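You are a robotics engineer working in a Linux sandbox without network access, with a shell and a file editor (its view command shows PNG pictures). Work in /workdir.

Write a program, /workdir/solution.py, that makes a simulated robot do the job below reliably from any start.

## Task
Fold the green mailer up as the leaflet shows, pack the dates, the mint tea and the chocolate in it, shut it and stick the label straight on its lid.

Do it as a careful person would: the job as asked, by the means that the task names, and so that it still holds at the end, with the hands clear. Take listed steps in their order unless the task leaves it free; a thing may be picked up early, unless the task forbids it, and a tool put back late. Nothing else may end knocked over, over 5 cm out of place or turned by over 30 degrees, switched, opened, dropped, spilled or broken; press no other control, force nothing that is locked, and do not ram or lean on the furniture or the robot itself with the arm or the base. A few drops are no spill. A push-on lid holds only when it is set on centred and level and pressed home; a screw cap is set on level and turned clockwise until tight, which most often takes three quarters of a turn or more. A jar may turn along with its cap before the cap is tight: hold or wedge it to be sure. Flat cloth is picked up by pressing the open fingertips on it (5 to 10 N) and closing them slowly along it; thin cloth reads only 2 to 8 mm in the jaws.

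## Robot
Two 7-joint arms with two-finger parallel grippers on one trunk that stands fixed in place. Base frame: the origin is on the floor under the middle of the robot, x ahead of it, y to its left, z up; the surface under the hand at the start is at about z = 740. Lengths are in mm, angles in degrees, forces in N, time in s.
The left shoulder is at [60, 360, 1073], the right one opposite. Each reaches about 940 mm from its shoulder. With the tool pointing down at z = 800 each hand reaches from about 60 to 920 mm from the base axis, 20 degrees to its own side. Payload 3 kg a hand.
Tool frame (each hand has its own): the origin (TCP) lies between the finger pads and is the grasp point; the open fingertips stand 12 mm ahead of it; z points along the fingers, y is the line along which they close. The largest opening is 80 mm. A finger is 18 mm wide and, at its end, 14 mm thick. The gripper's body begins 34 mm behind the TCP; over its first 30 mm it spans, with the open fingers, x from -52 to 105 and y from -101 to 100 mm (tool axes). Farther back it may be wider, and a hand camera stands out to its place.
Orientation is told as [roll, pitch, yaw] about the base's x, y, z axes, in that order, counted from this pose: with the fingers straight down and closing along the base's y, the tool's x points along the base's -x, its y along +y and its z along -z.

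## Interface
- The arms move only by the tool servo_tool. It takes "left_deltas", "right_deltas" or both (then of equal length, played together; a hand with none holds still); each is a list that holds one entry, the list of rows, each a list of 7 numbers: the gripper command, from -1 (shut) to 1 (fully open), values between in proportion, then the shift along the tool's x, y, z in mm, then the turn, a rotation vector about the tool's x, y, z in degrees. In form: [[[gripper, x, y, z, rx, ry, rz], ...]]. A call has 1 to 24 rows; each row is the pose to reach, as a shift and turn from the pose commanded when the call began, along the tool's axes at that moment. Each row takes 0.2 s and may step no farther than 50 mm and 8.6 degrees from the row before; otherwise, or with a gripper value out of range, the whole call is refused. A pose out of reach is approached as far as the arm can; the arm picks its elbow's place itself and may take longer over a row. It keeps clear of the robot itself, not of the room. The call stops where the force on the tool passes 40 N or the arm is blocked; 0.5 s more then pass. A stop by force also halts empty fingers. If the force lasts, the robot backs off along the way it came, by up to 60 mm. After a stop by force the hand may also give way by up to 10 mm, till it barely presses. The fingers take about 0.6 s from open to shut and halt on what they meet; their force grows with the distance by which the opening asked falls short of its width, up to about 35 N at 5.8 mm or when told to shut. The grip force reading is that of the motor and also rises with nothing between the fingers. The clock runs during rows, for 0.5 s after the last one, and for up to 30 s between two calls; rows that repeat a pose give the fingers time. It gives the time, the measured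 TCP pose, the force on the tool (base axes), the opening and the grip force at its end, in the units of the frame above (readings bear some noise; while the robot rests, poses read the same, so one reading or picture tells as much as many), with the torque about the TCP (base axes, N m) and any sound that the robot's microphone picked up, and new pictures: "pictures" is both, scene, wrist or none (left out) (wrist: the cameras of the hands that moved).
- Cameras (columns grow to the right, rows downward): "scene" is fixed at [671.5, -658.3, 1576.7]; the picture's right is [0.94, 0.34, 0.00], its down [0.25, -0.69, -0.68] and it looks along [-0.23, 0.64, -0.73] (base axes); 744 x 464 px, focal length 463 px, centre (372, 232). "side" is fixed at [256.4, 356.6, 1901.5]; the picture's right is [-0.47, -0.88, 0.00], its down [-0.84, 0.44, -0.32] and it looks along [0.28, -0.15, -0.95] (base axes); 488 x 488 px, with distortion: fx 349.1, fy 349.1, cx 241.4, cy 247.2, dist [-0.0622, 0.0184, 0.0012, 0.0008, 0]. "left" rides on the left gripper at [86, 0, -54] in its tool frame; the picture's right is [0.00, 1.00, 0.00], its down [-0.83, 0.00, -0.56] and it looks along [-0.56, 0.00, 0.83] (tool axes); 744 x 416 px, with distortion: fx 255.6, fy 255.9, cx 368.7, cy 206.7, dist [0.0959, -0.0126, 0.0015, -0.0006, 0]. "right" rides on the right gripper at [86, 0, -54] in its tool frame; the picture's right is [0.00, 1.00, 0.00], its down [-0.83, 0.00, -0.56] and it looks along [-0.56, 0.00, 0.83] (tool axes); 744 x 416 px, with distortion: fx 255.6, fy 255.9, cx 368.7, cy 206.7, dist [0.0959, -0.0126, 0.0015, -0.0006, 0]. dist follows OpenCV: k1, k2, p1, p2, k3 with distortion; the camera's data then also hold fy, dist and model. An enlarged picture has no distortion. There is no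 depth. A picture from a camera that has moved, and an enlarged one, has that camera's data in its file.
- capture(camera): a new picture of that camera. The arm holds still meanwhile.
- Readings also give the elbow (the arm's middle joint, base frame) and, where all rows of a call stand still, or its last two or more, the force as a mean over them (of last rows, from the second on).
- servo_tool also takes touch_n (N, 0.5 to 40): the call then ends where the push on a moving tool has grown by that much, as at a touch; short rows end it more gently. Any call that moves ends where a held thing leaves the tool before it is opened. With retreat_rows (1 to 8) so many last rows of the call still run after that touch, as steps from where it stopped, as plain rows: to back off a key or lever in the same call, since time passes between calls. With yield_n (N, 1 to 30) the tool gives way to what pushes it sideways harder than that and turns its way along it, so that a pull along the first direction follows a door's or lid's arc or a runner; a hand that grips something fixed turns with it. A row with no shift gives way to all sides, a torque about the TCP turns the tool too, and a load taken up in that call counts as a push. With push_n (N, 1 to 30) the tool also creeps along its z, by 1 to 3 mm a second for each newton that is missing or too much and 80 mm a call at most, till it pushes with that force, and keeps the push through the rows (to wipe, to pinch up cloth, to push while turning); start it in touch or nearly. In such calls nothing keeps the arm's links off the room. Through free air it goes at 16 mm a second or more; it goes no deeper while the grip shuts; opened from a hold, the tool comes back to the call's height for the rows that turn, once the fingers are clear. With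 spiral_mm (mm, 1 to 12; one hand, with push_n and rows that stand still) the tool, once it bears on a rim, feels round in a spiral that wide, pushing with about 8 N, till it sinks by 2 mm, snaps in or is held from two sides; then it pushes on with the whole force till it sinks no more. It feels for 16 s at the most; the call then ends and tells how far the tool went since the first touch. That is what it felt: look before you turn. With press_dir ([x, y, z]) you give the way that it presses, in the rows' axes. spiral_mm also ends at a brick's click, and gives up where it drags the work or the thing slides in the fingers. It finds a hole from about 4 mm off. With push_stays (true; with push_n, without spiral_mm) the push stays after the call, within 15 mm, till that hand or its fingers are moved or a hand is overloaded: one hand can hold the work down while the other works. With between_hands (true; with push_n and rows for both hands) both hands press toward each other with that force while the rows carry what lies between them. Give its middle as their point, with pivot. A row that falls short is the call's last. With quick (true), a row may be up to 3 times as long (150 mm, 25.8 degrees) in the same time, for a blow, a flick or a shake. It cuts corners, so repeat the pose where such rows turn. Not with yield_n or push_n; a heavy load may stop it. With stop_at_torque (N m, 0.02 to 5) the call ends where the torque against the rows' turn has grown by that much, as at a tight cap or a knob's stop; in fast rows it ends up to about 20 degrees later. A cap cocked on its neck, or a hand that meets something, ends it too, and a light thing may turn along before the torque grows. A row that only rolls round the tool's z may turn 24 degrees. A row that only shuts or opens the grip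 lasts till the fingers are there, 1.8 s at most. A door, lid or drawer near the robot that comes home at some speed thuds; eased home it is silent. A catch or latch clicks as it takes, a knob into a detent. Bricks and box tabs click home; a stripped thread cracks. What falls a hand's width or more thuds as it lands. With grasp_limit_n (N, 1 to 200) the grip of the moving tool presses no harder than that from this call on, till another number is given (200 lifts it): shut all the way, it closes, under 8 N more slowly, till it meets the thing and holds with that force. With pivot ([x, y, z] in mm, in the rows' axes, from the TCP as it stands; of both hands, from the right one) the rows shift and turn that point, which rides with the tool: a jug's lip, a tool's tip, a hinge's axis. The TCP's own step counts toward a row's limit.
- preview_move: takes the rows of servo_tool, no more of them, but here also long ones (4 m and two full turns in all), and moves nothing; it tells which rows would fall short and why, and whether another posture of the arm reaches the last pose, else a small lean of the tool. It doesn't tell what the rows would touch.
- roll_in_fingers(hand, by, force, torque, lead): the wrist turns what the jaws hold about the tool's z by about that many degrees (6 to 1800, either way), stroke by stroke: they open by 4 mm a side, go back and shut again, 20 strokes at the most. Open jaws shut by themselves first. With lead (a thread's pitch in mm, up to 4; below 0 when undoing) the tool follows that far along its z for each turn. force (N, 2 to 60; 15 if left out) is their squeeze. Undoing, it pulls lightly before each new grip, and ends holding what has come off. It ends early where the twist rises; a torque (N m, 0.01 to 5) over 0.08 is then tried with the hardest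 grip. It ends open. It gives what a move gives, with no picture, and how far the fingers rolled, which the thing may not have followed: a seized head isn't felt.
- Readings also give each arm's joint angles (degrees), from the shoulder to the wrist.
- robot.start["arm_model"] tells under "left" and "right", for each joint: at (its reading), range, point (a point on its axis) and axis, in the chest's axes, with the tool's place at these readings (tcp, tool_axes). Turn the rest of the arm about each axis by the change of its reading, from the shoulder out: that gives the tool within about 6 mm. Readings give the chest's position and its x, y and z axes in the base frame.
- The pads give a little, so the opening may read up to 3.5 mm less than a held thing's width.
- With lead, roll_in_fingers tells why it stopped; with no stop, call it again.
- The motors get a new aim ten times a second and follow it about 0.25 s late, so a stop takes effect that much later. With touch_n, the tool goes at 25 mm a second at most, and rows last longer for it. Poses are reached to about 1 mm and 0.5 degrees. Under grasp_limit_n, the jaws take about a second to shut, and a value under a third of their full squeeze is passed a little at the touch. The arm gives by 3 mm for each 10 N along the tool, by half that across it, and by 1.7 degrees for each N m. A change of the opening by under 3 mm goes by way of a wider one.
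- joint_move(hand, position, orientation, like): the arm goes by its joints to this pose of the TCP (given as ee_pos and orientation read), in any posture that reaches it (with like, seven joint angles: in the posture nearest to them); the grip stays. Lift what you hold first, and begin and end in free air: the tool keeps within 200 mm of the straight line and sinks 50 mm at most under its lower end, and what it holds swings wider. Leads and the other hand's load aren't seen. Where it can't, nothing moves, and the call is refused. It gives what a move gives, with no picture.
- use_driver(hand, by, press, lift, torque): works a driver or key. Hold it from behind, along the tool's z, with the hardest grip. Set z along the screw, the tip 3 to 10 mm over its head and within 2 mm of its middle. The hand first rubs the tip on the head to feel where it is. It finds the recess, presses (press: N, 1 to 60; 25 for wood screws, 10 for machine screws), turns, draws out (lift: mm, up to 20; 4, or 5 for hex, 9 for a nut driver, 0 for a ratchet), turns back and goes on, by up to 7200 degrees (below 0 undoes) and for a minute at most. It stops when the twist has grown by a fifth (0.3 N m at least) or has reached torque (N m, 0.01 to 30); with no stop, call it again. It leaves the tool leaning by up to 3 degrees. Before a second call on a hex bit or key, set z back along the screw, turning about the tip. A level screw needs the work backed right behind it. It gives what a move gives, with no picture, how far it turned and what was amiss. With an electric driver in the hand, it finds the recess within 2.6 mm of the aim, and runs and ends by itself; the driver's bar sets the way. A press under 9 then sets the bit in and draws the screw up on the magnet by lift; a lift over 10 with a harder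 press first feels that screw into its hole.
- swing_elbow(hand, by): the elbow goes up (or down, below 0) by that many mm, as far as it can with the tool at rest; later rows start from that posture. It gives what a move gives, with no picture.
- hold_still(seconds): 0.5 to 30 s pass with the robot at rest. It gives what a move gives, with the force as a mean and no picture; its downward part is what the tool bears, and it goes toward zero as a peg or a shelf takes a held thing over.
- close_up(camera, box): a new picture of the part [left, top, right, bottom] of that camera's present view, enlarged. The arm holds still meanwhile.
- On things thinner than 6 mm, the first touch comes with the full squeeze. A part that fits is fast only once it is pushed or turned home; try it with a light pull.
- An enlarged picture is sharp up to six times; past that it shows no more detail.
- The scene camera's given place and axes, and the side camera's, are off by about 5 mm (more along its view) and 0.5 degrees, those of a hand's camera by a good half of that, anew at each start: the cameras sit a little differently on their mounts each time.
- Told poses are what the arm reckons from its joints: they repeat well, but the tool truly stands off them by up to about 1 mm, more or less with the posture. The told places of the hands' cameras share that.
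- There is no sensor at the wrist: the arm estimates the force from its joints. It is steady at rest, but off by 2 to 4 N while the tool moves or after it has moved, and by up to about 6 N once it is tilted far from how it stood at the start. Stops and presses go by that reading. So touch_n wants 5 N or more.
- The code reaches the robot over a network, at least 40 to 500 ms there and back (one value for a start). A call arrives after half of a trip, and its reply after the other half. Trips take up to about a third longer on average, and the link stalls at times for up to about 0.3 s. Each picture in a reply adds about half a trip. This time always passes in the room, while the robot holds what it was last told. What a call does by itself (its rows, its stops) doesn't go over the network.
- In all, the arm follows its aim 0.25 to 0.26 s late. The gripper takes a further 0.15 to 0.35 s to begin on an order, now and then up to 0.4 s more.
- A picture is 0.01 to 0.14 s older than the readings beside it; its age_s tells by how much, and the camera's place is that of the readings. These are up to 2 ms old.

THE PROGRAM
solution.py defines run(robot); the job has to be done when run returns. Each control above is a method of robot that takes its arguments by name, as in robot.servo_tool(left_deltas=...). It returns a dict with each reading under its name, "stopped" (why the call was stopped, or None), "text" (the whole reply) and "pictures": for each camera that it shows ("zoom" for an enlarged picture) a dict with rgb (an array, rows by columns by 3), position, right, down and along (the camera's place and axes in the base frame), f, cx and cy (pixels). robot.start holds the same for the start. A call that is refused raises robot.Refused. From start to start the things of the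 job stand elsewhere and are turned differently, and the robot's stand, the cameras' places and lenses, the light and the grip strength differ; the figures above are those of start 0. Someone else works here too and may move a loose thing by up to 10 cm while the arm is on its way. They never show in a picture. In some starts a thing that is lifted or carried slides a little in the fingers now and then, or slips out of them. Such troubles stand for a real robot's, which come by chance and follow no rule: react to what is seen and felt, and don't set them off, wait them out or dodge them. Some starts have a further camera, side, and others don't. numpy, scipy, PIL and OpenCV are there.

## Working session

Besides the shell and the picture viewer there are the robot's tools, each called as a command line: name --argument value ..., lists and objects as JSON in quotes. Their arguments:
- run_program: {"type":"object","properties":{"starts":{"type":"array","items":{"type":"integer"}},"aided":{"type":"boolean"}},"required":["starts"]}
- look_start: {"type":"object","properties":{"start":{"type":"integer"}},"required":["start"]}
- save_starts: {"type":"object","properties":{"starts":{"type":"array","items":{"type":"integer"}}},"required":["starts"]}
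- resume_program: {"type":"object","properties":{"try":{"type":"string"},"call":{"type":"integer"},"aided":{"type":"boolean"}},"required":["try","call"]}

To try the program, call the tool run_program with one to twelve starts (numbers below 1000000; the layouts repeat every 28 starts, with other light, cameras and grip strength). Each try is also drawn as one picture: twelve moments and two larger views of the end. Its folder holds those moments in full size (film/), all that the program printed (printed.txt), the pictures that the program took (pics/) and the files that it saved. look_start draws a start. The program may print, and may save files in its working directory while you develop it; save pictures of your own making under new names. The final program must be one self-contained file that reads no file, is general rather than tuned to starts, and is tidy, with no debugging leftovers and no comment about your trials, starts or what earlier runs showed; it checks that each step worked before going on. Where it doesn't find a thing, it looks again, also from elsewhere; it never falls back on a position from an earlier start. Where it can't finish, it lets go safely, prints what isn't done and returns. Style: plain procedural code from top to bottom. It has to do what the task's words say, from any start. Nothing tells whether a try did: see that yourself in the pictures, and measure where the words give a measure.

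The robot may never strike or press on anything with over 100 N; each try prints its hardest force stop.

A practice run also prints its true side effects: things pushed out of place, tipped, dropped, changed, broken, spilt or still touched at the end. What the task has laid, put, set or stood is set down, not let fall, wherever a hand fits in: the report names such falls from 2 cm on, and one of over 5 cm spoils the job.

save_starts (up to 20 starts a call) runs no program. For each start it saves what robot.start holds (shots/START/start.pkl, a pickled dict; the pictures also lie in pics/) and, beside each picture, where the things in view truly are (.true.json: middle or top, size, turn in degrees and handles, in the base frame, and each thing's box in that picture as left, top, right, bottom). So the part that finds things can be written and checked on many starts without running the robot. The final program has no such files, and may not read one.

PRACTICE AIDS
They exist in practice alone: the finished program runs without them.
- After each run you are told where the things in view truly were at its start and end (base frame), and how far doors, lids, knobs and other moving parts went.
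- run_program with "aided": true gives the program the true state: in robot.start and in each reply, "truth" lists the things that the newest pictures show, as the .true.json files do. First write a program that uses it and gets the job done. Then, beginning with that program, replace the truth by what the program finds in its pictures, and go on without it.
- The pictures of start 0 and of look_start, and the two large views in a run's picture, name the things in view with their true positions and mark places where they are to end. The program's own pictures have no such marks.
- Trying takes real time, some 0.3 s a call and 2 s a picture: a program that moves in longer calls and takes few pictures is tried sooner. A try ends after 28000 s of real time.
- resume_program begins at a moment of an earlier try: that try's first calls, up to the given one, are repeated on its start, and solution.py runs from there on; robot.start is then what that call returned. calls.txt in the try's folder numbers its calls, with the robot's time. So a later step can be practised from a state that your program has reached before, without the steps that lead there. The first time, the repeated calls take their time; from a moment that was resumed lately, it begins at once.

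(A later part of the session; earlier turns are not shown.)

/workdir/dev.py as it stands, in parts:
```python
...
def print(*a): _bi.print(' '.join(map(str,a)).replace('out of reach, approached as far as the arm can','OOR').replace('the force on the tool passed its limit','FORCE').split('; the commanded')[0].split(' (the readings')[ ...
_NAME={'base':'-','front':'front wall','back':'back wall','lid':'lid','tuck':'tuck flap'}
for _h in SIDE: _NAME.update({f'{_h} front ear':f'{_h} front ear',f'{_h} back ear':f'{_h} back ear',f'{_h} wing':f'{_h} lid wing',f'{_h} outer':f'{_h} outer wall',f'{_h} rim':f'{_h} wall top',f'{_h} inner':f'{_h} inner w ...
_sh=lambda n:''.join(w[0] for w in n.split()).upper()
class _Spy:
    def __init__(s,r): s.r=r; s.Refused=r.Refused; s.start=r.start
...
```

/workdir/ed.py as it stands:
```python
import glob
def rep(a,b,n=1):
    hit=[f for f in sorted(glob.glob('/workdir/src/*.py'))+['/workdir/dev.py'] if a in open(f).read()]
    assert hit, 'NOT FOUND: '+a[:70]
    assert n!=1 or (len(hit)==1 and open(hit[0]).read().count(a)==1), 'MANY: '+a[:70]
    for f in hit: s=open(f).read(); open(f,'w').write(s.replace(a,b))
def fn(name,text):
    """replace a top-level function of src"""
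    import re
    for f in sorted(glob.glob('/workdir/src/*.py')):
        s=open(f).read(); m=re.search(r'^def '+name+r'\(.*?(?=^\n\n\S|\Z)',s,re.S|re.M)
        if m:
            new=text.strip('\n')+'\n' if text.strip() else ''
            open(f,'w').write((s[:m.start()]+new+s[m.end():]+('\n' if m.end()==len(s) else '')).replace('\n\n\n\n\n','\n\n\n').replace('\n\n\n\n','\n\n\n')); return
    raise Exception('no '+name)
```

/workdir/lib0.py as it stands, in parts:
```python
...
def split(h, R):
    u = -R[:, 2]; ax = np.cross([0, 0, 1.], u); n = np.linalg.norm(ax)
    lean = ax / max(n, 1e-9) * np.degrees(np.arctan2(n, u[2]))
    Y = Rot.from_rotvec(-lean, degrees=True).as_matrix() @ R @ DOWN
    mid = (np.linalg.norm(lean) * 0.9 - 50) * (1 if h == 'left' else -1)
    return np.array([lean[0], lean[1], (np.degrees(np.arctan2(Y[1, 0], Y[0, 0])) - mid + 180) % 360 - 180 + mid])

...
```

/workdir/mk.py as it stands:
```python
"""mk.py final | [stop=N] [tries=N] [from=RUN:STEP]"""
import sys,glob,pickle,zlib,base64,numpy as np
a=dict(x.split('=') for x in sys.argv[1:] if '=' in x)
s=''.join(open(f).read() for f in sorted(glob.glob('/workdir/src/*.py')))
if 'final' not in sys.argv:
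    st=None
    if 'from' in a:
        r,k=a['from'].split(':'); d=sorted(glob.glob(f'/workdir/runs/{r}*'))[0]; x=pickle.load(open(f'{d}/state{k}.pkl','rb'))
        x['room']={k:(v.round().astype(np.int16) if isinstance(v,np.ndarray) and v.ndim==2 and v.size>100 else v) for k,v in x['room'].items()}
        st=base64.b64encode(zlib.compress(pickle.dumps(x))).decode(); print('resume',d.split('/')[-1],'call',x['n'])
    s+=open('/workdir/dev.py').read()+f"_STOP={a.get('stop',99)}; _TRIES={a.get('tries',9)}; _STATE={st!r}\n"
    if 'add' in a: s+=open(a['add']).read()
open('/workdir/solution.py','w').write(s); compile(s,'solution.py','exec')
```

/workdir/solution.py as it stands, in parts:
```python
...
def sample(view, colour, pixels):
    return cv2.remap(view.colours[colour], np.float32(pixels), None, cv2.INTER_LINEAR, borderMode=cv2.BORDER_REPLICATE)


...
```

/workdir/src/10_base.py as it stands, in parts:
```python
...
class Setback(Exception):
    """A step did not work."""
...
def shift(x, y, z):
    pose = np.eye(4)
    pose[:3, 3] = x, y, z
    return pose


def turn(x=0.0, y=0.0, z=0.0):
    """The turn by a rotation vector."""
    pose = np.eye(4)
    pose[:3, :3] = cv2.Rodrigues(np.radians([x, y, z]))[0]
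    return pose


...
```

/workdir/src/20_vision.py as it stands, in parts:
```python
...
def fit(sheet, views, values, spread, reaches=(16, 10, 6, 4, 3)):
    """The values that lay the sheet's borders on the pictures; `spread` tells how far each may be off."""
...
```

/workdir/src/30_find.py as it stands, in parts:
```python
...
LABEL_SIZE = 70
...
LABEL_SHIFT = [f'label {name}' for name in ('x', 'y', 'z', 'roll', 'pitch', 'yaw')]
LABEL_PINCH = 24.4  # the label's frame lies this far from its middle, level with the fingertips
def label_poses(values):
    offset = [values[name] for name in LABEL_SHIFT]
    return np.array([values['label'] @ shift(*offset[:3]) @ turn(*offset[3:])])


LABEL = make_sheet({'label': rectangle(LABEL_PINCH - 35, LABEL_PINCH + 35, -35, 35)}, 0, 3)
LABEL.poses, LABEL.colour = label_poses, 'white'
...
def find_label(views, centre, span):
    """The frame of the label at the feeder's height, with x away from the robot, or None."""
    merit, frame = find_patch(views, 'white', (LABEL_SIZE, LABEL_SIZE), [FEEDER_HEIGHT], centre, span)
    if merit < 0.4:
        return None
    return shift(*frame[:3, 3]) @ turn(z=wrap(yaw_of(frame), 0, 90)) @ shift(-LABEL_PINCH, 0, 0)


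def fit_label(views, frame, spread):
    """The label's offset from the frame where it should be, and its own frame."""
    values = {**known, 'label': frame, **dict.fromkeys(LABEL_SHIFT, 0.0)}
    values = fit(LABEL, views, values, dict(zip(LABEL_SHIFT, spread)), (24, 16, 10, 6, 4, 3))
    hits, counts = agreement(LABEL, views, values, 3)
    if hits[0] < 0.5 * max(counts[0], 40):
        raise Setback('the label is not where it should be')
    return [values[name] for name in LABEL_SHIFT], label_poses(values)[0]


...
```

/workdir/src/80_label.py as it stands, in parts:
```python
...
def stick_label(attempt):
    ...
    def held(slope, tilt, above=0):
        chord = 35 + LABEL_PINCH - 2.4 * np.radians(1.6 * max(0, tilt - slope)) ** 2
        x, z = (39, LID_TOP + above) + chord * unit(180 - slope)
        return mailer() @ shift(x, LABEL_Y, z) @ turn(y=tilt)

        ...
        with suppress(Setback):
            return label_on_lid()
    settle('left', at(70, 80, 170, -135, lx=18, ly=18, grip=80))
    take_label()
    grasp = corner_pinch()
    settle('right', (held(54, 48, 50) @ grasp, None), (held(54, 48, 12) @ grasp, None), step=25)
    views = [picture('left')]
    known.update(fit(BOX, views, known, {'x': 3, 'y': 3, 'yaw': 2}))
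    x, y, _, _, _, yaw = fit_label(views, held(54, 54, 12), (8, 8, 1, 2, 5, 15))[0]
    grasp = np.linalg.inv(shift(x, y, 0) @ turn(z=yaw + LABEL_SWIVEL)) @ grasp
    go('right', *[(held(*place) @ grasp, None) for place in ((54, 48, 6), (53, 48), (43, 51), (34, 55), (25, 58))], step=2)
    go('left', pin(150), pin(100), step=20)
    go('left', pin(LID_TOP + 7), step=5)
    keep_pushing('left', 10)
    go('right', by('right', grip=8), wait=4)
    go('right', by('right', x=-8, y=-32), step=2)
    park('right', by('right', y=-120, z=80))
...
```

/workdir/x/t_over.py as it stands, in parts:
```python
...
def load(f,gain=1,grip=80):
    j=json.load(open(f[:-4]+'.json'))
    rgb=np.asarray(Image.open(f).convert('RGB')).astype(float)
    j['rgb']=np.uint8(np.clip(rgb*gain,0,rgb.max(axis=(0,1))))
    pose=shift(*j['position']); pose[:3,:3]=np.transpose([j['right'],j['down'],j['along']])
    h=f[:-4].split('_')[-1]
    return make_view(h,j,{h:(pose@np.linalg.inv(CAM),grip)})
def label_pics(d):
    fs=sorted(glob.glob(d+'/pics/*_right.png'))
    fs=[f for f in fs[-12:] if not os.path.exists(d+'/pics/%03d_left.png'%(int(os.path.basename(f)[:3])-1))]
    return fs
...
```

View /workdir/pics/a.png

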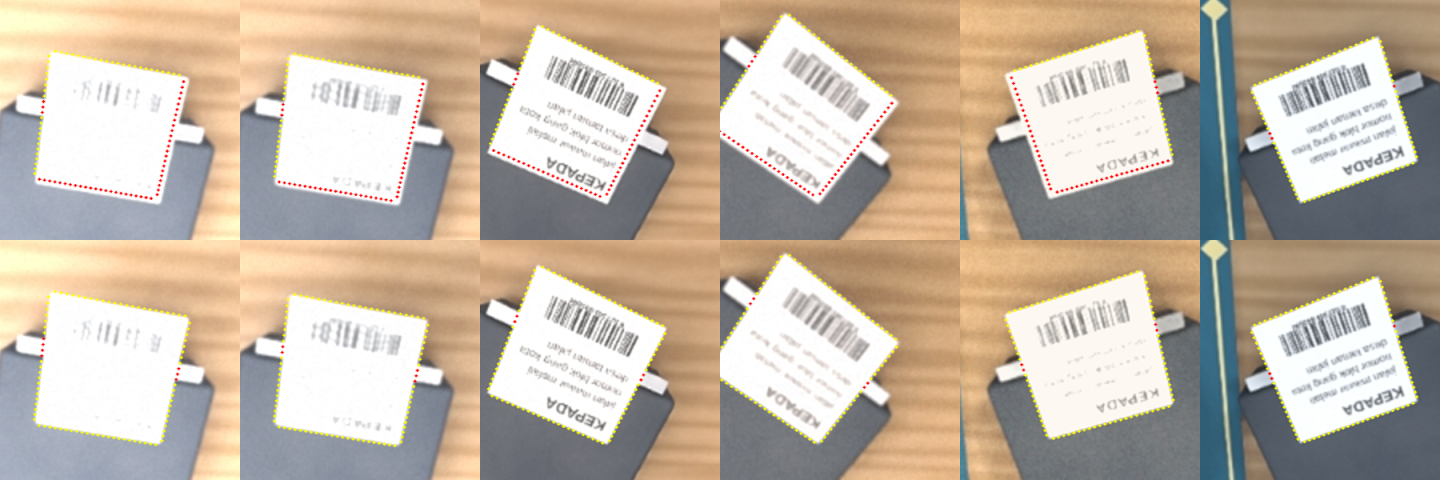

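```bash
cd /workdir && python3 - <<'E'
exec(open('ed.py').read())
rep('''    offset = [values[name] for name in LABEL_SHIFT]
    return np.array([values['label'] @ shift(*offset[:3]) @ turn(*offset[3:])])
''','''    offset = [values[name] for name in LABEL_SHIFT]
    scale = 1 + 2 * values['glare'] / LABEL_SIZE
    grown = shift(LABEL_PINCH * (1 - scale), 0, 0) @ np.diag([scale, scale, 1, 1])
    return np.array([values['label'] @ shift(*offset[:3]) @ turn(*offset[3:]) @ grown])
''')
rep('''def fit_label(views, frame, spread):
    """The label's offset from the frame where it should be, and its own frame."""
    values = {**known, 'label': frame, **dict.fromkeys(LABEL_SHIFT, 0.0)}
    values = fit(LABEL, views, values, dict(zip(LABEL_SHIFT, spread)), (24, 16, 10, 6, 4, 3))
''','''def fit_label(views, frame, spread, glare=1.0):
    """The label's offset from the frame where it should be, and its own frame; glare may widen its look all round."""
    values = {**known, 'label': frame, **dict.fromkeys([*LABEL_SHIFT, 'glare'], 0.0)}
    values = fit(LABEL, views, values, dict(zip(LABEL_SHIFT, spread), glare=glare), (24, 16, 10, 6, 4, 3))
''')
rep("label_poses(values)[0]","label_poses({**values, 'glare': 0})[0]")
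rep("held(54, 54, 12), (8, 8, 1, 2, 5, 15))[0]","held(54, 54, 12), (8, 8, 1, 2, 5, 15), glare=0.01)[0]")
E
diff -r src src_098 | grep -c '^<'; cat > x/t_over4.py <<'E'
__name__='x'
exec(open('/workdir/x/t_over.py').read())
res={}
for d in sorted(glob.glob('/workdir/runs/099*')+glob.glob('/workdir/runs/100*')):
    fs=[f for f in label_pics(d) if abs(json.load(open(f[:-4]+'.json'))['along'][0]-.328)<.03 and abs(json.load(open(f[:-4]+'.json'))['right'][1]-1)<.01]
    for f in fs:
        for glare in (0.01,1.0):
            ref=None
            for gain in (0.8,1,1.15,1.3):
                v=load(f,gain); fr=find_label([v],v.hands['right'][0][:2,3]-(40,0),130)
                r=res.setdefault((glare,gain),[0,0,[]]); r[0]+=1
                try:
                    if fr is None: raise Setback('none')
                    fr=fit_label([v],fr,(10,10,1,.01,.01,10),glare)[1]
                    ref=fr if ref is None else ref
                    r[2].append(np.linalg.norm(fr[:3,3]-ref[:3,3]))
                except Setback as e:
                    r[1]+=1
                    if glare==1: print(f[-26:],gain,e)
for k,r in res.items(): print(k,'n',r[0],'fail',r[1],'max shift %.1f'%max(r[2]))
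E
python3 x/t_over4.py
```

```text
9
t335433/pics/475_right.png 1.15 the label is not where it should be
t335433/pics/475_right.png 1.3 the label is not where it should be
t335433/pics/490_right.png 1.3 the label is not where it should be
(0.01, 0.8) n 25 fail 2 max shift 0.0
(0.01, 1) n 25 fail 2 max shift 0.1
(0.01, 1.15) n 25 fail 4 max shift 0.5
(0.01, 1.3) n 25 fail 5 max shift 1.1
(1.0, 0.8) n 25 fail 0 max shift 0.0
(1.0, 1) n 25 fail 0 max shift 0.0
(1.0, 1.15) n 25 fail 1 max shift 0.1
(1.0, 1.3) n 25 fail 2 max shift 0.1
```

```bash
cd /workdir && python3 mk.py final && python3 -m py_compile solution.py && diff solution.py solution_098.py; awk 'length>125' solution.py | wc -l
python3 -c "
import random,glob
used={int(d.split('start')[1]) for d in glob.glob('runs/*start*') if d.split('start')[1].isdigit()}
random.seed(101)
L=list(range(28)); random.shuffle(L); L+=random.sample(range(28),8)
S=[28*random.randrange(2000,35000)+l for l in L]; assert not used&set(S)
print(S[:12]);print(S[12:24]);print(S[24:])"
```

```text
533,535c533
<     scale = 1 + 2 * values['glare'] / LABEL_SIZE
<     grown = shift(LABEL_PINCH * (1 - scale), 0, 0) @ np.diag([scale, scale, 1, 1])
<     return np.array([values['label'] @ shift(*offset[:3]) @ turn(*offset[3:]) @ grown])
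---
>     return np.array([values['label'] @ shift(*offset[:3]) @ turn(*offset[3:])])
644,647c642,645
< def fit_label(views, frame, spread, glare=1.0):
<     """The label's offset from the frame where it should be, and its own frame; glare may widen its look all round."""
<     values = {**known, 'label': frame, **dict.fromkeys([*LABEL_SHIFT, 'glare'], 0.0)}
<     values = fit(LABEL, views, values, dict(zip(LABEL_SHIFT, spread), glare=glare), (24, 16, 10, 6, 4, 3))
---
> def fit_label(views, frame, spread):
>     """The label's offset from the frame where it should be, and its own frame."""
>     values = {**known, 'label': frame, **dict.fromkeys(LABEL_SHIFT, 0.0)}
>     values = fit(LABEL, views, values, dict(zip(LABEL_SHIFT, spread)), (24, 16, 10, 6, 4, 3))
651c649
<     return [values[name] for name in LABEL_SHIFT], label_poses({**values, 'glare': 0})[0]
---
>     return [values[name] for name in LABEL_SHIFT], label_poses(values)[0]
1573c1571
<     x, y, _, _, _, yaw = fit_label(views, held(54, 54, 12), (8, 8, 1, 2, 5, 15), glare=0.01)[0]
---
>     x, y, _, _, _, yaw = fit_label(views, held(54, 54, 12), (8, 8, 1, 2, 5, 15))[0]
0
[914256, 614371, 444566, 259316, 658865, 546528, 780184, 751981, 476432, 832134, 196983, 798340]
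[823838, 67983, 907625, 453647, 229783, 690013, 96131, 736622, 715892, 73325, 536873, 337442]
[119459, 848333, 387834, 565674, 176631, 332660, 798585, 721712, 927877, 361206, 970650, 627223]
```

run_program --starts '[914256,614371,444566,259316,658865,546528,780184,751981,476432,832134,196983,798340]' --aided false

```text
start 914256: the program ran to its end; ended at 1185 s after 492 calls; force stops 0; side effects: none; picture: runs/101_start914256/film.png
truly, at the start (base frame, mm): green mailer middle [644.0, 0.0, 741.0], turned 94.0 degrees; dates middle [421.0, 379.0, 757.0], turned 121.0 degrees; green mailer inside top [640.0, 0.0, 743.0], turned 94.0 degrees; mint tea middle [494.0, 422.0, 757.0], turned 121.0 degrees; chocolate middle [567.0, 465.0, 757.0], turned 121.0 degrees; label middle [514.0, -340.0, 815.0], turned -64.0 degrees; green mailer left back ear middle [566.0, -128.0, 741.0], turned to 0.0 degrees (shut 90.0, open 0.0); green mailer left lid wing middle [479.0, -130.0, 741.0], turned to 0.0 degrees (shut 90.0, open 0.0); beige work board middle [494.0, 422.0, 744.0], turned 121.0 degrees; green mailer back wall middle [556.0, -6.0, 741.0], turned to -0.0 degrees (shut 90.0, open 0.0); green mailer left outer wall middle [654.0, -139.0, 741.0], turned to -0.0 degrees (shut 90.0, open 0.0); green mailer lid middle [470.0, -12.0, 741.0], turned to -0.0 degrees (shut 90.0, open 0.0); green mailer left wall top middle [657.0, -179.0, 741.0], turned to 0.0 degrees (shut 90.0, open 0.0); label feeder middle [557.0, -319.0, 777.0], turned -64.0 degrees; green mailer left inner wall middle [660.0, -218.0, 741.0], turned to 0.0 degrees (shut 90.0, open 0.0); green mailer tuck flap middle [387.0, -18.0, 741.0], turned to -0.0 degrees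 (shut 90.0, open 0.0)
truly, at the end (base frame, mm): green mailer middle [469.0, 26.0, 741.0], turned -91.0 degrees; dates middle [475.0, 30.0, 751.0], turned 89.0 degrees; green mailer inside top [473.0, 26.0, 743.0], turned -91.0 degrees; mint tea middle [475.0, 28.0, 767.0], turned 89.0 degrees; chocolate middle [476.0, 27.0, 783.0], turned 89.0 degrees; label middle [469.0, 11.0, 814.0], turned -93.0 degrees; green mailer right wall top middle [466.0, -75.0, 814.0], turned to 94.6 degrees (shut 90.0, open 0.0); green mailer left wall top middle [471.0, 126.0, 815.0], turned to 87.0 degrees (shut 90.0, open 0.0); green mailer right outer wall middle [466.0, -78.0, 778.0], turned to 89.7 degrees (shut 90.0, open 0.0); green mailer left outer wall middle [471.0, 129.0, 778.0], turned to 89.6 degrees (shut 90.0, open 0.0); green mailer right front ear middle [435.0, -74.0, 778.0], turned to 89.4 degrees (shut 90.0, open 0.0); green mailer right lid wing middle [469.0, -64.0, 785.0], turned to 94.2 degrees (shut 90.0, open 0.0); green mailer left front ear middle [439.0, 126.0, 778.0], turned to 89.4 degrees (shut 90.0, open 0.0); green mailer right inner wall middle [466.0, -71.0, 778.0], turned to 84.8 degrees (shut 90.0, open 0.0); green mailer left lid wing middle [473.0, 115.0, 785.0], turned to 94.4 degrees (shut 90.0, open 0.0); green mailer left inner wall middle [471.0, 122.0, 779.0], turned to 92.5 degrees (shut 90.0, open 0.0)
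truly, parts that move: green mailer left back ear turns from 90 (shut) to 0 (open) degrees: 0 at the start, -27.8 to 144.1 on the way, 89.5 at the end; green mailer left lid wing turns from 90 (shut) to 0 (open) degrees: 0 at the start, -2.7 to 162.3 on the way, 94.4 at the end; green mailer back wall turns from 90 (shut) to 0 (open) degrees: -0 at the start, -0 to 148 on the way, 91.1 at the end; green mailer left outer wall turns from 90 (shut) to 0 (open) degrees: -0 at the start, -0.1 to 90.3 on the way, 89.6 at the end; green mailer lid turns from 90 (shut) to 0 (open) degrees: -0 at the start, -94.9 to 92.6 on the way, 91.6 at the end; green mailer left wall top turns from 90 (shut) to 0 (open) degrees: 0 at the start, -0.6 to 90.3 on the way, 87 at the end; green mailer left inner wall turns from 90 (shut) to 0 (open) degrees: 0 at the start, 0 to 110.2 on the way, 92.5 at the end; green mailer tuck flap turns from 90 (shut) to 0 (open) degrees: -0 at the start, -0.3 to 99.2 on the way, 87.9 at the end
The label lies 1.5 degrees off square.
The mailer is folded, packed, shut and labelled.

start 614371: the program ran to its end; ended at 1049 s after 488 calls; force stops 0; side effects: none; picture: runs/101_start614371/film.png
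truly, at the start (base frame, mm): green mailer middle [551.0, -90.0, 741.0], turned -124.0 degrees; dates middle [479.0, 438.0, 757.0], turned 29.0 degrees; green mailer inside top [554.0, -92.0, 743.0], turned -124.0 degrees; mint tea middle [520.0, 363.0, 757.0], turned 29.0 degrees; chocolate middle [561.0, 289.0, 757.0], turned 29.0 degrees; label middle [520.0, -434.0, 815.0], turned -96.0 degrees; beige work board middle [520.0, 363.0, 744.0], turned 29.0 degrees; green mailer left front ear middle [549.0, 60.0, 741.0], turned to -0.0 degrees (shut 90.0, open 0.0); green mailer left inner wall middle [674.0, 91.0, 741.0], turned to 0.0 degrees (shut 90.0, open 0.0); green mailer left wall top middle [652.0, 59.0, 741.0], turned to 0.0 degrees (shut 90.0, open 0.0); green mailer front wall middle [478.0, -40.0, 741.0], turned to -0.0 degrees (shut 90.0, open 0.0); green mailer back wall middle [624.0, -140.0, 741.0], turned to -0.0 degrees (shut 90.0, open 0.0); green mailer left outer wall middle [630.0, 26.0, 741.0], turned to -0.0 degrees (shut 90.0, open 0.0); green mailer right outer wall middle [472.0, -205.0, 741.0], turned to -0.0 degrees (shut 90.0, open 0.0); green mailer right front ear middle [410.0, -142.0, 741.0], turned to -0.0 degrees (shut 90.0, open 0.0); green mailer right back ear middle [553.0, -240.0, 741.0], turned to 0.0 degrees (shut 90.0, open 0.0)
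truly, at the end (base frame, mm): green mailer middle [471.0, -55.0, 741.0], turned -91.0 degrees; dates middle [476.0, -51.0, 751.0], turned -91.0 degrees; green mailer inside top [475.0, -55.0, 743.0], turned -91.0 degrees; mint tea middle [476.0, -53.0, 767.0], turned -91.0 degrees; chocolate middle [475.0, -54.0, 783.0], turned -91.0 degrees; label middle [469.0, -69.0, 814.0], turned -91.0 degrees; green mailer left wall top middle [474.0, 46.0, 815.0], turned to 85.8 degrees (shut 90.0, open 0.0); green mailer right wall top middle [469.0, -155.0, 814.0], turned to 94.6 degrees (shut 90.0, open 0.0); green mailer left outer wall middle [474.0, 49.0, 778.0], turned to 89.6 degrees (shut 90.0, open 0.0); green mailer right outer wall middle [469.0, -158.0, 778.0], turned to 89.7 degrees (shut 90.0, open 0.0); green mailer left front ear middle [442.0, 46.0, 778.0], turned to 89.4 degrees (shut 90.0, open 0.0); green mailer right front ear middle [437.0, -154.0, 778.0], turned to 89.4 degrees (shut 90.0, open 0.0); green mailer right lid wing middle [471.0, -144.0, 785.0], turned to 94.7 degrees (shut 90.0, open 0.0); green mailer left lid wing middle [476.0, 35.0, 786.0], turned to 95.9 degrees (shut 90.0, open 0.0); green mailer left inner wall middle [474.0, 42.0, 779.0], turned to 93.6 degrees (shut 90.0, open 0.0); green mailer right inner wall middle [469.0, -151.0, 778.0], turned to 84.9 degrees (shut 90.0, open 0.0)
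truly, parts that move: green mailer left front ear turns from 90 (shut) to 0 (open) degrees: -0 at the start, -16.5 to 147.6 on the way, 89.4 at the end; green mailer left inner wall turns from 90 (shut) to 0 (open) degrees: 0 at the start, -0.1 to 110.2 on the way, 93.6 at the end; green mailer left wall top turns from 90 (shut) to 0 (open) degrees: 0 at the start, -0.6 to 92 on the way, 85.8 at the end; green mailer front wall turns from 90 (shut) to 0 (open) degrees: -0 at the start, -0 to 144 on the way, 84.8 at the end; green mailer back wall turns from 90 (shut) to 0 (open) degrees: -0 at the start, -0 to 148.1 on the way, 91.1 at the end; green mailer left outer wall turns from 90 (shut) to 0 (open) degrees: -0 at the start, -0.2 to 90.3 on the way, 89.6 at the end; green mailer right outer wall turns from 90 (shut) to 0 (open) degrees: -0 at the start, -0 to 90.3 on the way, 89.7 at the end; green mailer right front ear turns from 90 (shut) to 0 (open) degrees: -0 at the start, -16.5 to 147.3 on the way, 89.4 at the end
The label lies 0.5 degrees off square.
The mailer is folded, packed, shut and labelled.

start 444566: the program ran to its end; ended at 1261 s after 518 calls; force stops 0; side effects: none; picture: runs/101_start444566/film.png
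truly, at the start (base frame, mm): green mailer middle [595.0, 55.0, 741.0], turned -72.0 degrees; dates middle [630.0, 406.0, 757.0], turned -83.0 degrees; green mailer inside top [599.0, 57.0, 743.0], turned -72.0 degrees; mint tea middle [546.0, 396.0, 757.0], turned -83.0 degrees; chocolate middle [461.0, 385.0, 757.0], turned -83.0 degrees; label middle [527.0, -306.0, 815.0], turned -85.0 degrees; green mailer right inner wall middle [661.0, -153.0, 741.0], turned to 0.0 degrees (shut 90.0, open 0.0); green mailer right wall top middle [649.0, -116.0, 741.0], turned to 0.0 degrees (shut 90.0, open 0.0); green mailer right outer wall middle [637.0, -78.0, 741.0], turned to -0.0 degrees (shut 90.0, open 0.0); beige work board middle [546.0, 396.0, 744.0], turned -83.0 degrees; label feeder middle [575.0, -302.0, 777.0], turned -85.0 degrees; green mailer right front ear middle [550.0, -88.0, 741.0], turned to -0.0 degrees (shut 90.0, open 0.0); green mailer right back ear middle [714.0, -36.0, 741.0], turned to 0.0 degrees (shut 90.0, open 0.0); green mailer left inner wall middle [529.0, 264.0, 741.0], turned to 0.0 degrees (shut 90.0, open 0.0); green mailer right lid wing middle [796.0, -6.0, 741.0], turned to 0.0 degrees (shut 90.0, open 0.0); green mailer left wall top middle [541.0, 227.0, 741.0], turned to 0.0 degrees (shut 90.0, open 0.0)
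truly, at the end (base frame, mm): green mailer middle [483.0, 25.0, 741.0], turned -92.0 degrees; dates middle [487.0, 28.0, 751.0], turned -92.0 degrees; green mailer inside top [487.0, 25.0, 743.0], turned -92.0 degrees; mint tea middle [487.0, 25.0, 767.0], turned -91.0 degrees; chocolate middle [487.0, 24.0, 783.0], turned -92.0 degrees; label middle [481.0, 10.0, 814.0], turned -92.0 degrees; green mailer right wall top middle [480.0, -75.0, 814.0], turned to 94.3 degrees (shut 90.0, open 0.0); green mailer left wall top middle [486.0, 125.0, 815.0], turned to 83.6 degrees (shut 90.0, open 0.0); green mailer right outer wall middle [480.0, -78.0, 778.0], turned to 89.7 degrees (shut 90.0, open 0.0); green mailer left outer wall middle [486.0, 129.0, 778.0], turned to 89.7 degrees (shut 90.0, open 0.0); green mailer right front ear middle [448.0, -74.0, 778.0], turned to 89.4 degrees (shut 90.0, open 0.0); green mailer left front ear middle [454.0, 126.0, 778.0], turned to 89.4 degrees (shut 90.0, open 0.0); green mailer right lid wing middle [483.0, -65.0, 785.0], turned to 93.6 degrees (shut 90.0, open 0.0); green mailer left lid wing middle [488.0, 115.0, 785.0], turned to 94.5 degrees (shut 90.0, open 0.0); green mailer left inner wall middle [486.0, 122.0, 780.0], turned to 95.8 degrees (shut 90.0, open 0.0); green mailer right inner wall middle [480.0, -71.0, 778.0], turned to 85.1 degrees (shut 90.0, open 0.0)
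truly, parts that move: green mailer right inner wall turns from 90 (shut) to 0 (open) degrees: 0 at the start, 0 to 117 on the way, 85.1 at the end; green mailer right wall top turns from 90 (shut) to 0 (open) degrees: 0 at the start, 0 to 94.9 on the way, 94.3 at the end; green mailer right outer wall turns from 90 (shut) to 0 (open) degrees: -0 at the start, -0 to 90.4 on the way, 89.7 at the end; green mailer right front ear turns from 90 (shut) to 0 (open) degrees: -0 at the start, -16.4 to 149.1 on the way, 89.4 at the end; green mailer right back ear turns from 90 (shut) to 0 (open) degrees: 0 at the start, -27.8 to 146.8 on the way, 89.5 at the end; green mailer left inner wall turns from 90 (shut) to 0 (open) degrees: 0 at the start, 0 to 119 on the way, 95.8 at the end; green mailer right lid wing turns from 90 (shut) to 0 (open) degrees: 0 at the start, 0 to 159.9 on the way, 93.6 at the end; green mailer left wall top turns from 90 (shut) to 0 (open) degrees: 0 at the start, -0.6 to 89.5 on the way, 83.6 at the end
Setback in raising the front wall: the front stands at 7 degrees
The label lies 0.3 degrees off square.
The mailer is folded, packed, shut and labelled.

start 259316: the program ran to its end; ended at 1108 s after 493 calls; force stops 0; side effects: none; picture: runs/101_start259316/film.png
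truly, at the start (base frame, mm): green mailer middle [606.0, 13.0, 741.0], turned 64.0 degrees; dates middle [530.0, 392.0, 757.0], turned 173.0 degrees; green mailer inside top [603.0, 15.0, 743.0], turned 64.0 degrees; mint tea middle [541.0, 476.0, 757.0], turned 173.0 degrees; chocolate middle [551.0, 560.0, 757.0], turned 173.0 degrees; label middle [431.0, -315.0, 815.0], turned -81.0 degrees; green mailer left outer wall middle [545.0, -113.0, 741.0], turned to -0.0 degrees (shut 90.0, open 0.0); green mailer left front ear middle [630.0, -136.0, 741.0], turned to -0.0 degrees (shut 90.0, open 0.0); green mailer left wall top middle [527.0, -149.0, 741.0], turned to 0.0 degrees (shut 90.0, open 0.0); green mailer left inner wall middle [510.0, -184.0, 741.0], turned to 0.0 degrees (shut 90.0, open 0.0); green mailer left back ear middle [474.0, -59.0, 741.0], turned to 0.0 degrees (shut 90.0, open 0.0); green mailer front wall middle [685.0, -26.0, 741.0], turned to 0.0 degrees (shut 90.0, open 0.0); label feeder middle [478.0, -308.0, 777.0], turned -81.0 degrees; beige work board middle [541.0, 476.0, 744.0], turned 173.0 degrees; green mailer back wall middle [527.0, 52.0, 741.0], turned to -0.0 degrees (shut 90.0, open 0.0); green mailer left lid wing middle [398.0, -18.0, 741.0], turned to 0.0 degrees (shut 90.0, open 0.0)
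truly, at the end (base frame, mm): green mailer middle [429.0, 20.0, 741.0], turned -85.0 degrees; dates middle [433.0, 24.0, 751.0], turned 96.0 degrees; green mailer inside top [433.0, 20.0, 743.0], turned -85.0 degrees; chocolate middle [434.0, 18.0, 783.0], turned 95.0 degrees; label middle [432.0, 4.0, 814.0], turned -85.0 degrees; green mailer left wall top middle [420.0, 120.0, 815.0], turned to 85.4 degrees (shut 90.0, open 0.0); green mailer right wall top middle [438.0, -80.0, 814.0], turned to 90.6 degrees (shut 90.0, open 0.0); green mailer left outer wall middle [420.0, 123.0, 778.0], turned to 89.6 degrees (shut 90.0, open 0.0); green mailer right outer wall middle [439.0, -83.0, 778.0], turned to 89.6 degrees (shut 90.0, open 0.0); green mailer right lid wing middle [440.0, -70.0, 785.0], turned to 92.5 degrees (shut 90.0, open 0.0); green mailer left lid wing middle [424.0, 110.0, 785.0], turned to 94.4 degrees (shut 90.0, open 0.0); green mailer left front ear middle [388.0, 117.0, 779.0], turned to 89.4 degrees (shut 90.0, open 0.0); green mailer right front ear middle [406.0, -83.0, 779.0], turned to 89.4 degrees (shut 90.0, open 0.0); green mailer left inner wall middle [421.0, 116.0, 779.0], turned to 94.1 degrees (shut 90.0, open 0.0); green mailer right inner wall middle [438.0, -76.0, 779.0], turned to 88.9 degrees (shut 90.0, open 0.0); green mailer left back ear middle [448.0, 122.0, 776.0], turned to 89.5 degrees (shut 90.0, open 0.0)
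truly, parts that move: green mailer left outer wall turns from 90 (shut) to 0 (open) degrees: -0 at the start, -0.2 to 90.3 on the way, 89.6 at the end; green mailer left front ear turns from 90 (shut) to 0 (open) degrees: -0 at the start, -14.4 to 148.6 on the way, 89.4 at the end; green mailer left wall top turns from 90 (shut) to 0 (open) degrees: 0 at the start, -0.6 to 90.7 on the way, 85.4 at the end; green mailer left inner wall turns from 90 (shut) to 0 (open) degrees: 0 at the start, -0.3 to 110.4 on the way, 94.1 at the end; green mailer left back ear turns from 90 (shut) to 0 (open) degrees: 0 at the start, -27.8 to 148.9 on the way, 89.5 at the end; green mailer front wall turns from 90 (shut) to 0 (open) degrees: 0 at the start, 0 to 143.4 on the way, 83.5 at the end; green mailer back wall turns from 90 (shut) to 0 (open) degrees: -0 at the start, -0 to 148.1 on the way, 91.1 at the end; green mailer left lid wing turns from 90 (shut) to 0 (open) degrees: 0 at the start, -8.8 to 161 on the way, 94.4 at the end
The label lies 0.1 degrees off square.
The mailer is folded, packed, shut and labelled.

start 658865: the program ran to its end; ended at 1138 s after 490 calls; force stops 1, the hardest at 40 N; side effects: none; picture: runs/101_start658865/film.png
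truly, at the start (base frame, mm): green mailer middle [501.0, -42.0, 741.0], turned -93.0 degrees; dates middle [560.0, 455.0, 757.0], turned 14.0 degrees; green mailer inside top [505.0, -42.0, 743.0], turned -93.0 degrees; mint tea middle [580.0, 372.0, 757.0], turned 14.0 degrees; chocolate middle [601.0, 290.0, 757.0], turned 14.0 degrees; label middle [586.0, -425.0, 815.0], turned -108.0 degrees; beige work board middle [580.0, 372.0, 744.0], turned 14.0 degrees; green mailer right back ear middle [581.0, -169.0, 741.0], turned to 0.0 degrees (shut 90.0, open 0.0); green mailer right lid wing middle [668.0, -171.0, 741.0], turned to 0.0 degrees (shut 90.0, open 0.0); green mailer right outer wall middle [493.0, -182.0, 741.0], turned to -0.0 degrees (shut 90.0, open 0.0); green mailer left inner wall middle [514.0, 176.0, 741.0], turned to 0.0 degrees (shut 90.0, open 0.0); green mailer right wall top middle [491.0, -221.0, 741.0], turned to 0.0 degrees (shut 90.0, open 0.0); green mailer right inner wall middle [489.0, -260.0, 741.0], turned to 0.0 degrees (shut 90.0, open 0.0); green mailer back wall middle [590.0, -47.0, 741.0], turned to -0.0 degrees (shut 90.0, open 0.0); green mailer left wall top middle [512.0, 138.0, 741.0], turned to 0.0 degrees (shut 90.0, open 0.0); green mailer lid middle [676.0, -52.0, 741.0], turned to -0.0 degrees (shut 90.0, open 0.0)
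truly, at the end (base frame, mm): green mailer middle [478.0, -42.0, 741.0], turned -90.0 degrees; dates middle [482.0, -38.0, 751.0], turned -90.0 degrees; green mailer inside top [482.0, -42.0, 743.0], turned -90.0 degrees; mint tea middle [482.0, -41.0, 767.0], turned -90.0 degrees; chocolate middle [482.0, -42.0, 783.0], turned -90.0 degrees; label middle [477.0, -56.0, 814.0], turned -89.0 degrees; green mailer left wall top middle [477.0, 58.0, 815.0], turned to 85.5 degrees (shut 90.0, open 0.0); green mailer right wall top middle [478.0, -142.0, 815.0], turned to 87.8 degrees (shut 90.0, open 0.0); green mailer left outer wall middle [477.0, 62.0, 778.0], turned to 89.6 degrees (shut 90.0, open 0.0); green mailer right outer wall middle [478.0, -145.0, 778.0], turned to 89.6 degrees (shut 90.0, open 0.0); green mailer left front ear middle [445.0, 58.0, 779.0], turned to 89.4 degrees (shut 90.0, open 0.0); green mailer right front ear middle [446.0, -142.0, 779.0], turned to 89.4 degrees (shut 90.0, open 0.0); green mailer left lid wing middle [480.0, 47.0, 786.0], turned to 95.7 degrees (shut 90.0, open 0.0); green mailer left inner wall middle [477.0, 54.0, 779.0], turned to 93.9 degrees (shut 90.0, open 0.0); green mailer right lid wing middle [481.0, -131.0, 786.0], turned to 95.5 degrees (shut 90.0, open 0.0); green mailer right inner wall middle [478.0, -138.0, 779.0], turned to 91.6 degrees (shut 90.0, open 0.0)
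truly, parts that move: green mailer right back ear turns from 90 (shut) to 0 (open) degrees: 0 at the start, -25.9 to 147.1 on the way, 89.5 at the end; green mailer right lid wing turns from 90 (shut) to 0 (open) degrees: 0 at the start, 0 to 163.4 on the way, 95.5 at the end; green mailer right outer wall turns from 90 (shut) to 0 (open) degrees: -0 at the start, -0 to 90.3 on the way, 89.6 at the end; green mailer left inner wall turns from 90 (shut) to 0 (open) degrees: 0 at the start, -0.1 to 109.7 on the way, 93.9 at the end; green mailer right wall top turns from 90 (shut) to 0 (open) degrees: 0 at the start, 0 to 89.7 on the way, 87.8 at the end; green mailer right inner wall turns from 90 (shut) to 0 (open) degrees: 0 at the start, 0 to 111.3 on the way, 91.6 at the end; green mailer back wall turns from 90 (shut) to 0 (open) degrees: -0 at the start, -0 to 147.2 on the way, 91.1 at the end; green mailer left wall top turns from 90 (shut) to 0 (open) degrees: 0 at the start, -0.6 to 90.1 on the way, 85.5 at the end
Setback in raising the back wall: stopped in row 3 (left hand): the force on the tool passed its limit at 40 N (the readings are from after the stop); the commanded pose is now the measured one
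The label lies 0.5 degrees off square.
The mailer is folded, packed, shut and labelled.

start 546528: the program ran to its end; ended at 1061 s after 492 calls; force stops 1, the hardest at 40 N; side effects: none; picture: runs/101_start546528/film.png
truly, at the start (base frame, mm): green mailer middle [406.0, -34.0, 741.0], turned -116.0 degrees; dates middle [592.0, 343.0, 757.0], turned -110.0 degrees; green mailer inside top [410.0, -35.0, 743.0], turned -116.0 degrees; mint tea middle [512.0, 373.0, 757.0], turned -110.0 degrees; chocolate middle [432.0, 402.0, 757.0], turned -110.0 degrees; label middle [453.0, -409.0, 815.0], turned -117.0 degrees; beige work board middle [512.0, 373.0, 744.0], turned -110.0 degrees; green mailer lid middle [563.0, -111.0, 741.0], turned to -0.0 degrees (shut 90.0, open 0.0); green mailer right lid wing middle [510.0, -217.0, 741.0], turned to 0.0 degrees (shut 90.0, open 0.0); green mailer left inner wall middle [503.0, 163.0, 741.0], turned to 0.0 degrees (shut 90.0, open 0.0); green mailer tuck flap middle [637.0, -147.0, 741.0], turned to -0.0 degrees (shut 90.0, open 0.0); green mailer back wall middle [486.0, -73.0, 741.0], turned to -0.0 degrees (shut 90.0, open 0.0); green mailer right back ear middle [430.0, -182.0, 741.0], turned to 0.0 degrees (shut 90.0, open 0.0); green mailer left wall top middle [486.0, 128.0, 741.0], turned to 0.0 degrees (shut 90.0, open 0.0); green mailer left lid wing middle [615.0, -4.0, 741.0], turned to 0.0 degrees (shut 90.0, open 0.0); green mailer left outer wall middle [468.0, 92.0, 741.0], turned to -0.0 degrees (shut 90.0, open 0.0)
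truly, at the end (base frame, mm): green mailer middle [446.0, 7.0, 741.0], turned -90.0 degrees; dates middle [450.0, 11.0, 751.0], turned -91.0 degrees; green mailer inside top [450.0, 7.0, 743.0], turned -90.0 degrees; mint tea middle [450.0, 7.0, 767.0], turned -90.0 degrees; chocolate middle [451.0, 7.0, 783.0], turned -90.0 degrees; label middle [446.0, -9.0, 814.0], turned -90.0 degrees; green mailer right wall top middle [446.0, -93.0, 814.0], turned to 94.2 degrees (shut 90.0, open 0.0); green mailer left wall top middle [446.0, 107.0, 815.0], turned to 85.4 degrees (shut 90.0, open 0.0); green mailer right outer wall middle [446.0, -97.0, 778.0], turned to 89.7 degrees (shut 90.0, open 0.0); green mailer left outer wall middle [446.0, 110.0, 778.0], turned to 89.6 degrees (shut 90.0, open 0.0); green mailer right front ear middle [414.0, -93.0, 778.0], turned to 89.4 degrees (shut 90.0, open 0.0); green mailer right lid wing middle [448.0, -84.0, 785.0], turned to 93.6 degrees (shut 90.0, open 0.0); green mailer left front ear middle [414.0, 107.0, 778.0], turned to 89.4 degrees (shut 90.0, open 0.0); green mailer left lid wing middle [449.0, 96.0, 786.0], turned to 95.2 degrees (shut 90.0, open 0.0); green mailer left inner wall middle [446.0, 103.0, 779.0], turned to 94.0 degrees (shut 90.0, open 0.0); green mailer right inner wall middle [446.0, -90.0, 778.0], turned to 85.2 degrees (shut 90.0, open 0.0)
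truly, parts that move: green mailer lid turns from 90 (shut) to 0 (open) degrees: -0 at the start, -94 to 92.7 on the way, 91.6 at the end; green mailer right lid wing turns from 90 (shut) to 0 (open) degrees: 0 at the start, 0 to 161.5 on the way, 93.6 at the end; green mailer left inner wall turns from 90 (shut) to 0 (open) degrees: 0 at the start, -0.1 to 109.7 on the way, 94 at the end; green mailer tuck flap turns from 90 (shut) to 0 (open) degrees: -0 at the start, -0.6 to 99.3 on the way, 87.9 at the end; green mailer back wall turns from 90 (shut) to 0 (open) degrees: -0 at the start, -0 to 148.1 on the way, 91.1 at the end; green mailer right back ear turns from 90 (shut) to 0 (open) degrees: 0 at the start, -27.8 to 145.6 on the way, 89.5 at the end; green mailer left wall top turns from 90 (shut) to 0 (open) degrees: 0 at the start, -0.5 to 90.1 on the way, 85.4 at the end; green mailer left lid wing turns from 90 (shut) to 0 (open) degrees: 0 at the start, -8.6 to 162.3 on the way, 95.2 at the end
Setback in raising the front wall: stopped in row 2 (right hand): the force on the tool passed its limit at 40 N (the readings are from after the stop); the commanded pose is now the measured one
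The label lies 0.2 degrees off square.
The mailer is folded, packed, shut and labelled.

start 780184: the program ran to its end; ended at 1226 s after 492 calls; force stops 0; side effects: none; picture: runs/101_start780184/film.png
truly, at the start (base frame, mm): green mailer middle [592.0, 91.0, 741.0], turned -119.0 degrees; dates middle [620.0, 380.0, 757.0], turned -153.0 degrees; green mailer inside top [595.0, 89.0, 743.0], turned -119.0 degrees; mint tea middle [582.0, 456.0, 757.0], turned -153.0 degrees; chocolate middle [544.0, 532.0, 757.0], turned -153.0 degrees; label middle [625.0, -308.0, 815.0], turned -108.0 degrees; beige work board middle [582.0, 456.0, 744.0], turned -153.0 degrees; green mailer left front ear middle [575.0, 241.0, 741.0], turned to -0.0 degrees (shut 90.0, open 0.0); green mailer left inner wall middle [697.0, 283.0, 741.0], turned to 0.0 degrees (shut 90.0, open 0.0); green mailer right outer wall middle [524.0, -31.0, 741.0], turned to -0.0 degrees (shut 90.0, open 0.0); green mailer left wall top middle [679.0, 249.0, 741.0], turned to 0.0 degrees (shut 90.0, open 0.0); green mailer right wall top middle [505.0, -66.0, 741.0], turned to 0.0 degrees (shut 90.0, open 0.0); green mailer right front ear middle [457.0, 26.0, 741.0], turned to -0.0 degrees (shut 90.0, open 0.0); green mailer right back ear middle [608.0, -58.0, 741.0], turned to 0.0 degrees (shut 90.0, open 0.0); green mailer left outer wall middle [659.0, 214.0, 741.0], turned to -0.0 degrees (shut 90.0, open 0.0); green mailer right inner wall middle [486.0, -100.0, 741.0], turned to 0.0 degrees (shut 90.0, open 0.0)
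truly, at the end (base frame, mm): green mailer middle [520.0, 31.0, 741.0], turned -90.0 degrees; dates middle [524.0, 35.0, 751.0], turned 90.0 degrees; green mailer inside top [524.0, 31.0, 743.0], turned -90.0 degrees; mint tea middle [525.0, 29.0, 767.0], turned 91.0 degrees; chocolate middle [525.0, 31.0, 783.0], turned 90.0 degrees; label middle [517.0, 15.0, 814.0], turned -89.0 degrees; green mailer left wall top middle [520.0, 131.0, 815.0], turned to 85.4 degrees (shut 90.0, open 0.0); green mailer right wall top middle [520.0, -70.0, 815.0], turned to 87.4 degrees (shut 90.0, open 0.0); green mailer left outer wall middle [520.0, 134.0, 778.0], turned to 89.6 degrees (shut 90.0, open 0.0); green mailer left front ear middle [488.0, 131.0, 778.0], turned to 89.4 degrees (shut 90.0, open 0.0); green mailer left lid wing middle [522.0, 122.0, 785.0], turned to 91.9 degrees (shut 90.0, open 0.0); green mailer right outer wall middle [520.0, -73.0, 778.0], turned to 89.6 degrees (shut 90.0, open 0.0); green mailer left inner wall middle [520.0, 127.0, 779.0], turned to 94.0 degrees (shut 90.0, open 0.0); green mailer right front ear middle [488.0, -70.0, 778.0], turned to 89.4 degrees (shut 90.0, open 0.0); green mailer right lid wing middle [522.0, -60.0, 785.0], turned to 93.5 degrees (shut 90.0, open 0.0); green mailer right inner wall middle [520.0, -66.0, 779.0], turned to 92.0 degrees (shut 90.0, open 0.0)
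truly, parts that move: green mailer left front ear turns from 90 (shut) to 0 (open) degrees: -0 at the start, -14.8 to 148.1 on the way, 89.4 at the end; green mailer left inner wall turns from 90 (shut) to 0 (open) degrees: 0 at the start, -0.1 to 113 on the way, 94 at the end; green mailer right outer wall turns from 90 (shut) to 0 (open) degrees: -0 at the start, -0 to 90.3 on the way, 89.6 at the end; green mailer left wall top turns from 90 (shut) to 0 (open) degrees: 0 at the start, -0.7 to 89.6 on the way, 85.4 at the end; green mailer right wall top turns from 90 (shut) to 0 (open) degrees: 0 at the start, 0 to 89.8 on the way, 87.4 at the end; green mailer right front ear turns from 90 (shut) to 0 (open) degrees: -0 at the start, -14.8 to 151.5 on the way, 89.4 at the end; green mailer right back ear turns from 90 (shut) to 0 (open) degrees: 0 at the start, -27.8 to 146.3 on the way, 89.5 at the end; green mailer left outer wall turns from 90 (shut) to 0 (open) degrees: -0 at the start, -0.1 to 90.3 on the way, 89.6 at the end
The label lies 1.2 degrees off square.
The mailer is folded, packed, shut and labelled.

start 751981: the program ran to its end; ended at 1131 s after 494 calls; force stops 1, the hardest at 40 N; side effects: none; picture: runs/101_start751981/film.png
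truly, at the start (base frame, mm): green mailer middle [556.0, 11.0, 741.0], turned -118.0 degrees; dates middle [582.0, 441.0, 757.0], turned -32.0 degrees; green mailer inside top [559.0, 10.0, 743.0], turned -118.0 degrees; mint tea middle [537.0, 369.0, 757.0], turned -32.0 degrees; chocolate middle [492.0, 297.0, 757.0], turned -32.0 degrees; label middle [538.0, -418.0, 815.0], turned -110.0 degrees; green mailer right outer wall middle [491.0, -113.0, 741.0], turned to -0.0 degrees (shut 90.0, open 0.0); green mailer right front ear middle [422.0, -57.0, 741.0], turned to -0.0 degrees (shut 90.0, open 0.0); beige work board middle [537.0, 369.0, 744.0], turned -32.0 degrees; green mailer right wall top middle [472.0, -148.0, 741.0], turned to 0.0 degrees (shut 90.0, open 0.0); green mailer front wall middle [478.0, 52.0, 741.0], turned to -0.0 degrees (shut 90.0, open 0.0); green mailer right back ear middle [576.0, -137.0, 741.0], turned to 0.0 degrees (shut 90.0, open 0.0); green mailer right inner wall middle [454.0, -182.0, 741.0], turned to 0.0 degrees (shut 90.0, open 0.0); green mailer back wall middle [634.0, -29.0, 741.0], turned to -0.0 degrees (shut 90.0, open 0.0); green mailer right lid wing middle [654.0, -174.0, 741.0], turned to 0.0 degrees (shut 90.0, open 0.0); green mailer left front ear middle [536.0, 160.0, 741.0], turned to -0.0 degrees (shut 90.0, open 0.0)
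truly, at the end (base frame, mm): green mailer middle [457.0, -55.0, 741.0], turned -87.0 degrees; dates middle [462.0, -51.0, 751.0], turned -87.0 degrees; green mailer inside top [461.0, -55.0, 743.0], turned -87.0 degrees; mint tea middle [462.0, -53.0, 767.0], turned -87.0 degrees; chocolate middle [461.0, -54.0, 783.0], turned -87.0 degrees; label middle [457.0, -70.0, 814.0], turned -87.0 degrees; green mailer right wall top middle [463.0, -155.0, 814.0], turned to 94.6 degrees (shut 90.0, open 0.0); green mailer left wall top middle [451.0, 45.0, 815.0], turned to 85.8 degrees (shut 90.0, open 0.0); green mailer right outer wall middle [464.0, -159.0, 778.0], turned to 89.7 degrees (shut 90.0, open 0.0); green mailer right front ear middle [432.0, -157.0, 778.0], turned to 89.4 degrees (shut 90.0, open 0.0); green mailer right lid wing middle [465.0, -144.0, 786.0], turned to 95.9 degrees (shut 90.0, open 0.0); green mailer left outer wall middle [451.0, 48.0, 778.0], turned to 89.6 degrees (shut 90.0, open 0.0); green mailer right inner wall middle [463.0, -151.0, 778.0], turned to 84.8 degrees (shut 90.0, open 0.0); green mailer left front ear middle [420.0, 43.0, 778.0], turned to 89.4 degrees (shut 90.0, open 0.0); green mailer left lid wing middle [454.0, 35.0, 785.0], turned to 93.8 degrees (shut 90.0, open 0.0); green mailer left inner wall middle [452.0, 41.0, 779.0], turned to 93.6 degrees (shut 90.0, open 0.0)
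truly, parts that move: green mailer right outer wall turns from 90 (shut) to 0 (open) degrees: -0 at the start, -0 to 90.4 on the way, 89.7 at the end; green mailer right front ear turns from 90 (shut) to 0 (open) degrees: -0 at the start, -17.9 to 147.9 on the way, 89.4 at the end; green mailer right wall top turns from 90 (shut) to 0 (open) degrees: 0 at the start, -0.1 to 95.1 on the way, 94.6 at the end; green mailer front wall turns from 90 (shut) to 0 (open) degrees: -0 at the start, -0 to 144.5 on the way, 84.9 at the end; green mailer right back ear turns from 90 (shut) to 0 (open) degrees: 0 at the start, -27.8 to 148.9 on the way, 89.5 at the end; green mailer right inner wall turns from 90 (shut) to 0 (open) degrees: 0 at the start, -0.1 to 115.6 on the way, 84.8 at the end; green mailer back wall turns from 90 (shut) to 0 (open) degrees: -0 at the start, -0 to 148.1 on the way, 91.1 at the end; green mailer right lid wing turns from 90 (shut) to 0 (open) degrees: 0 at the start, 0 to 163.7 on the way, 95.9 at the end
Setback in raising the front wall: stopped in row 2 (right hand): the force on the tool passed its limit at 40 N (the readings are from after the stop); the commanded pose is now the measured one
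The label lies 0.1 degrees off square.
The mailer is folded, packed, shut and labelled.

start 476432: the program ran to its end; ended at 1010 s after 481 calls; force stops 0; side effects: none; picture: runs/101_start476432/film.png
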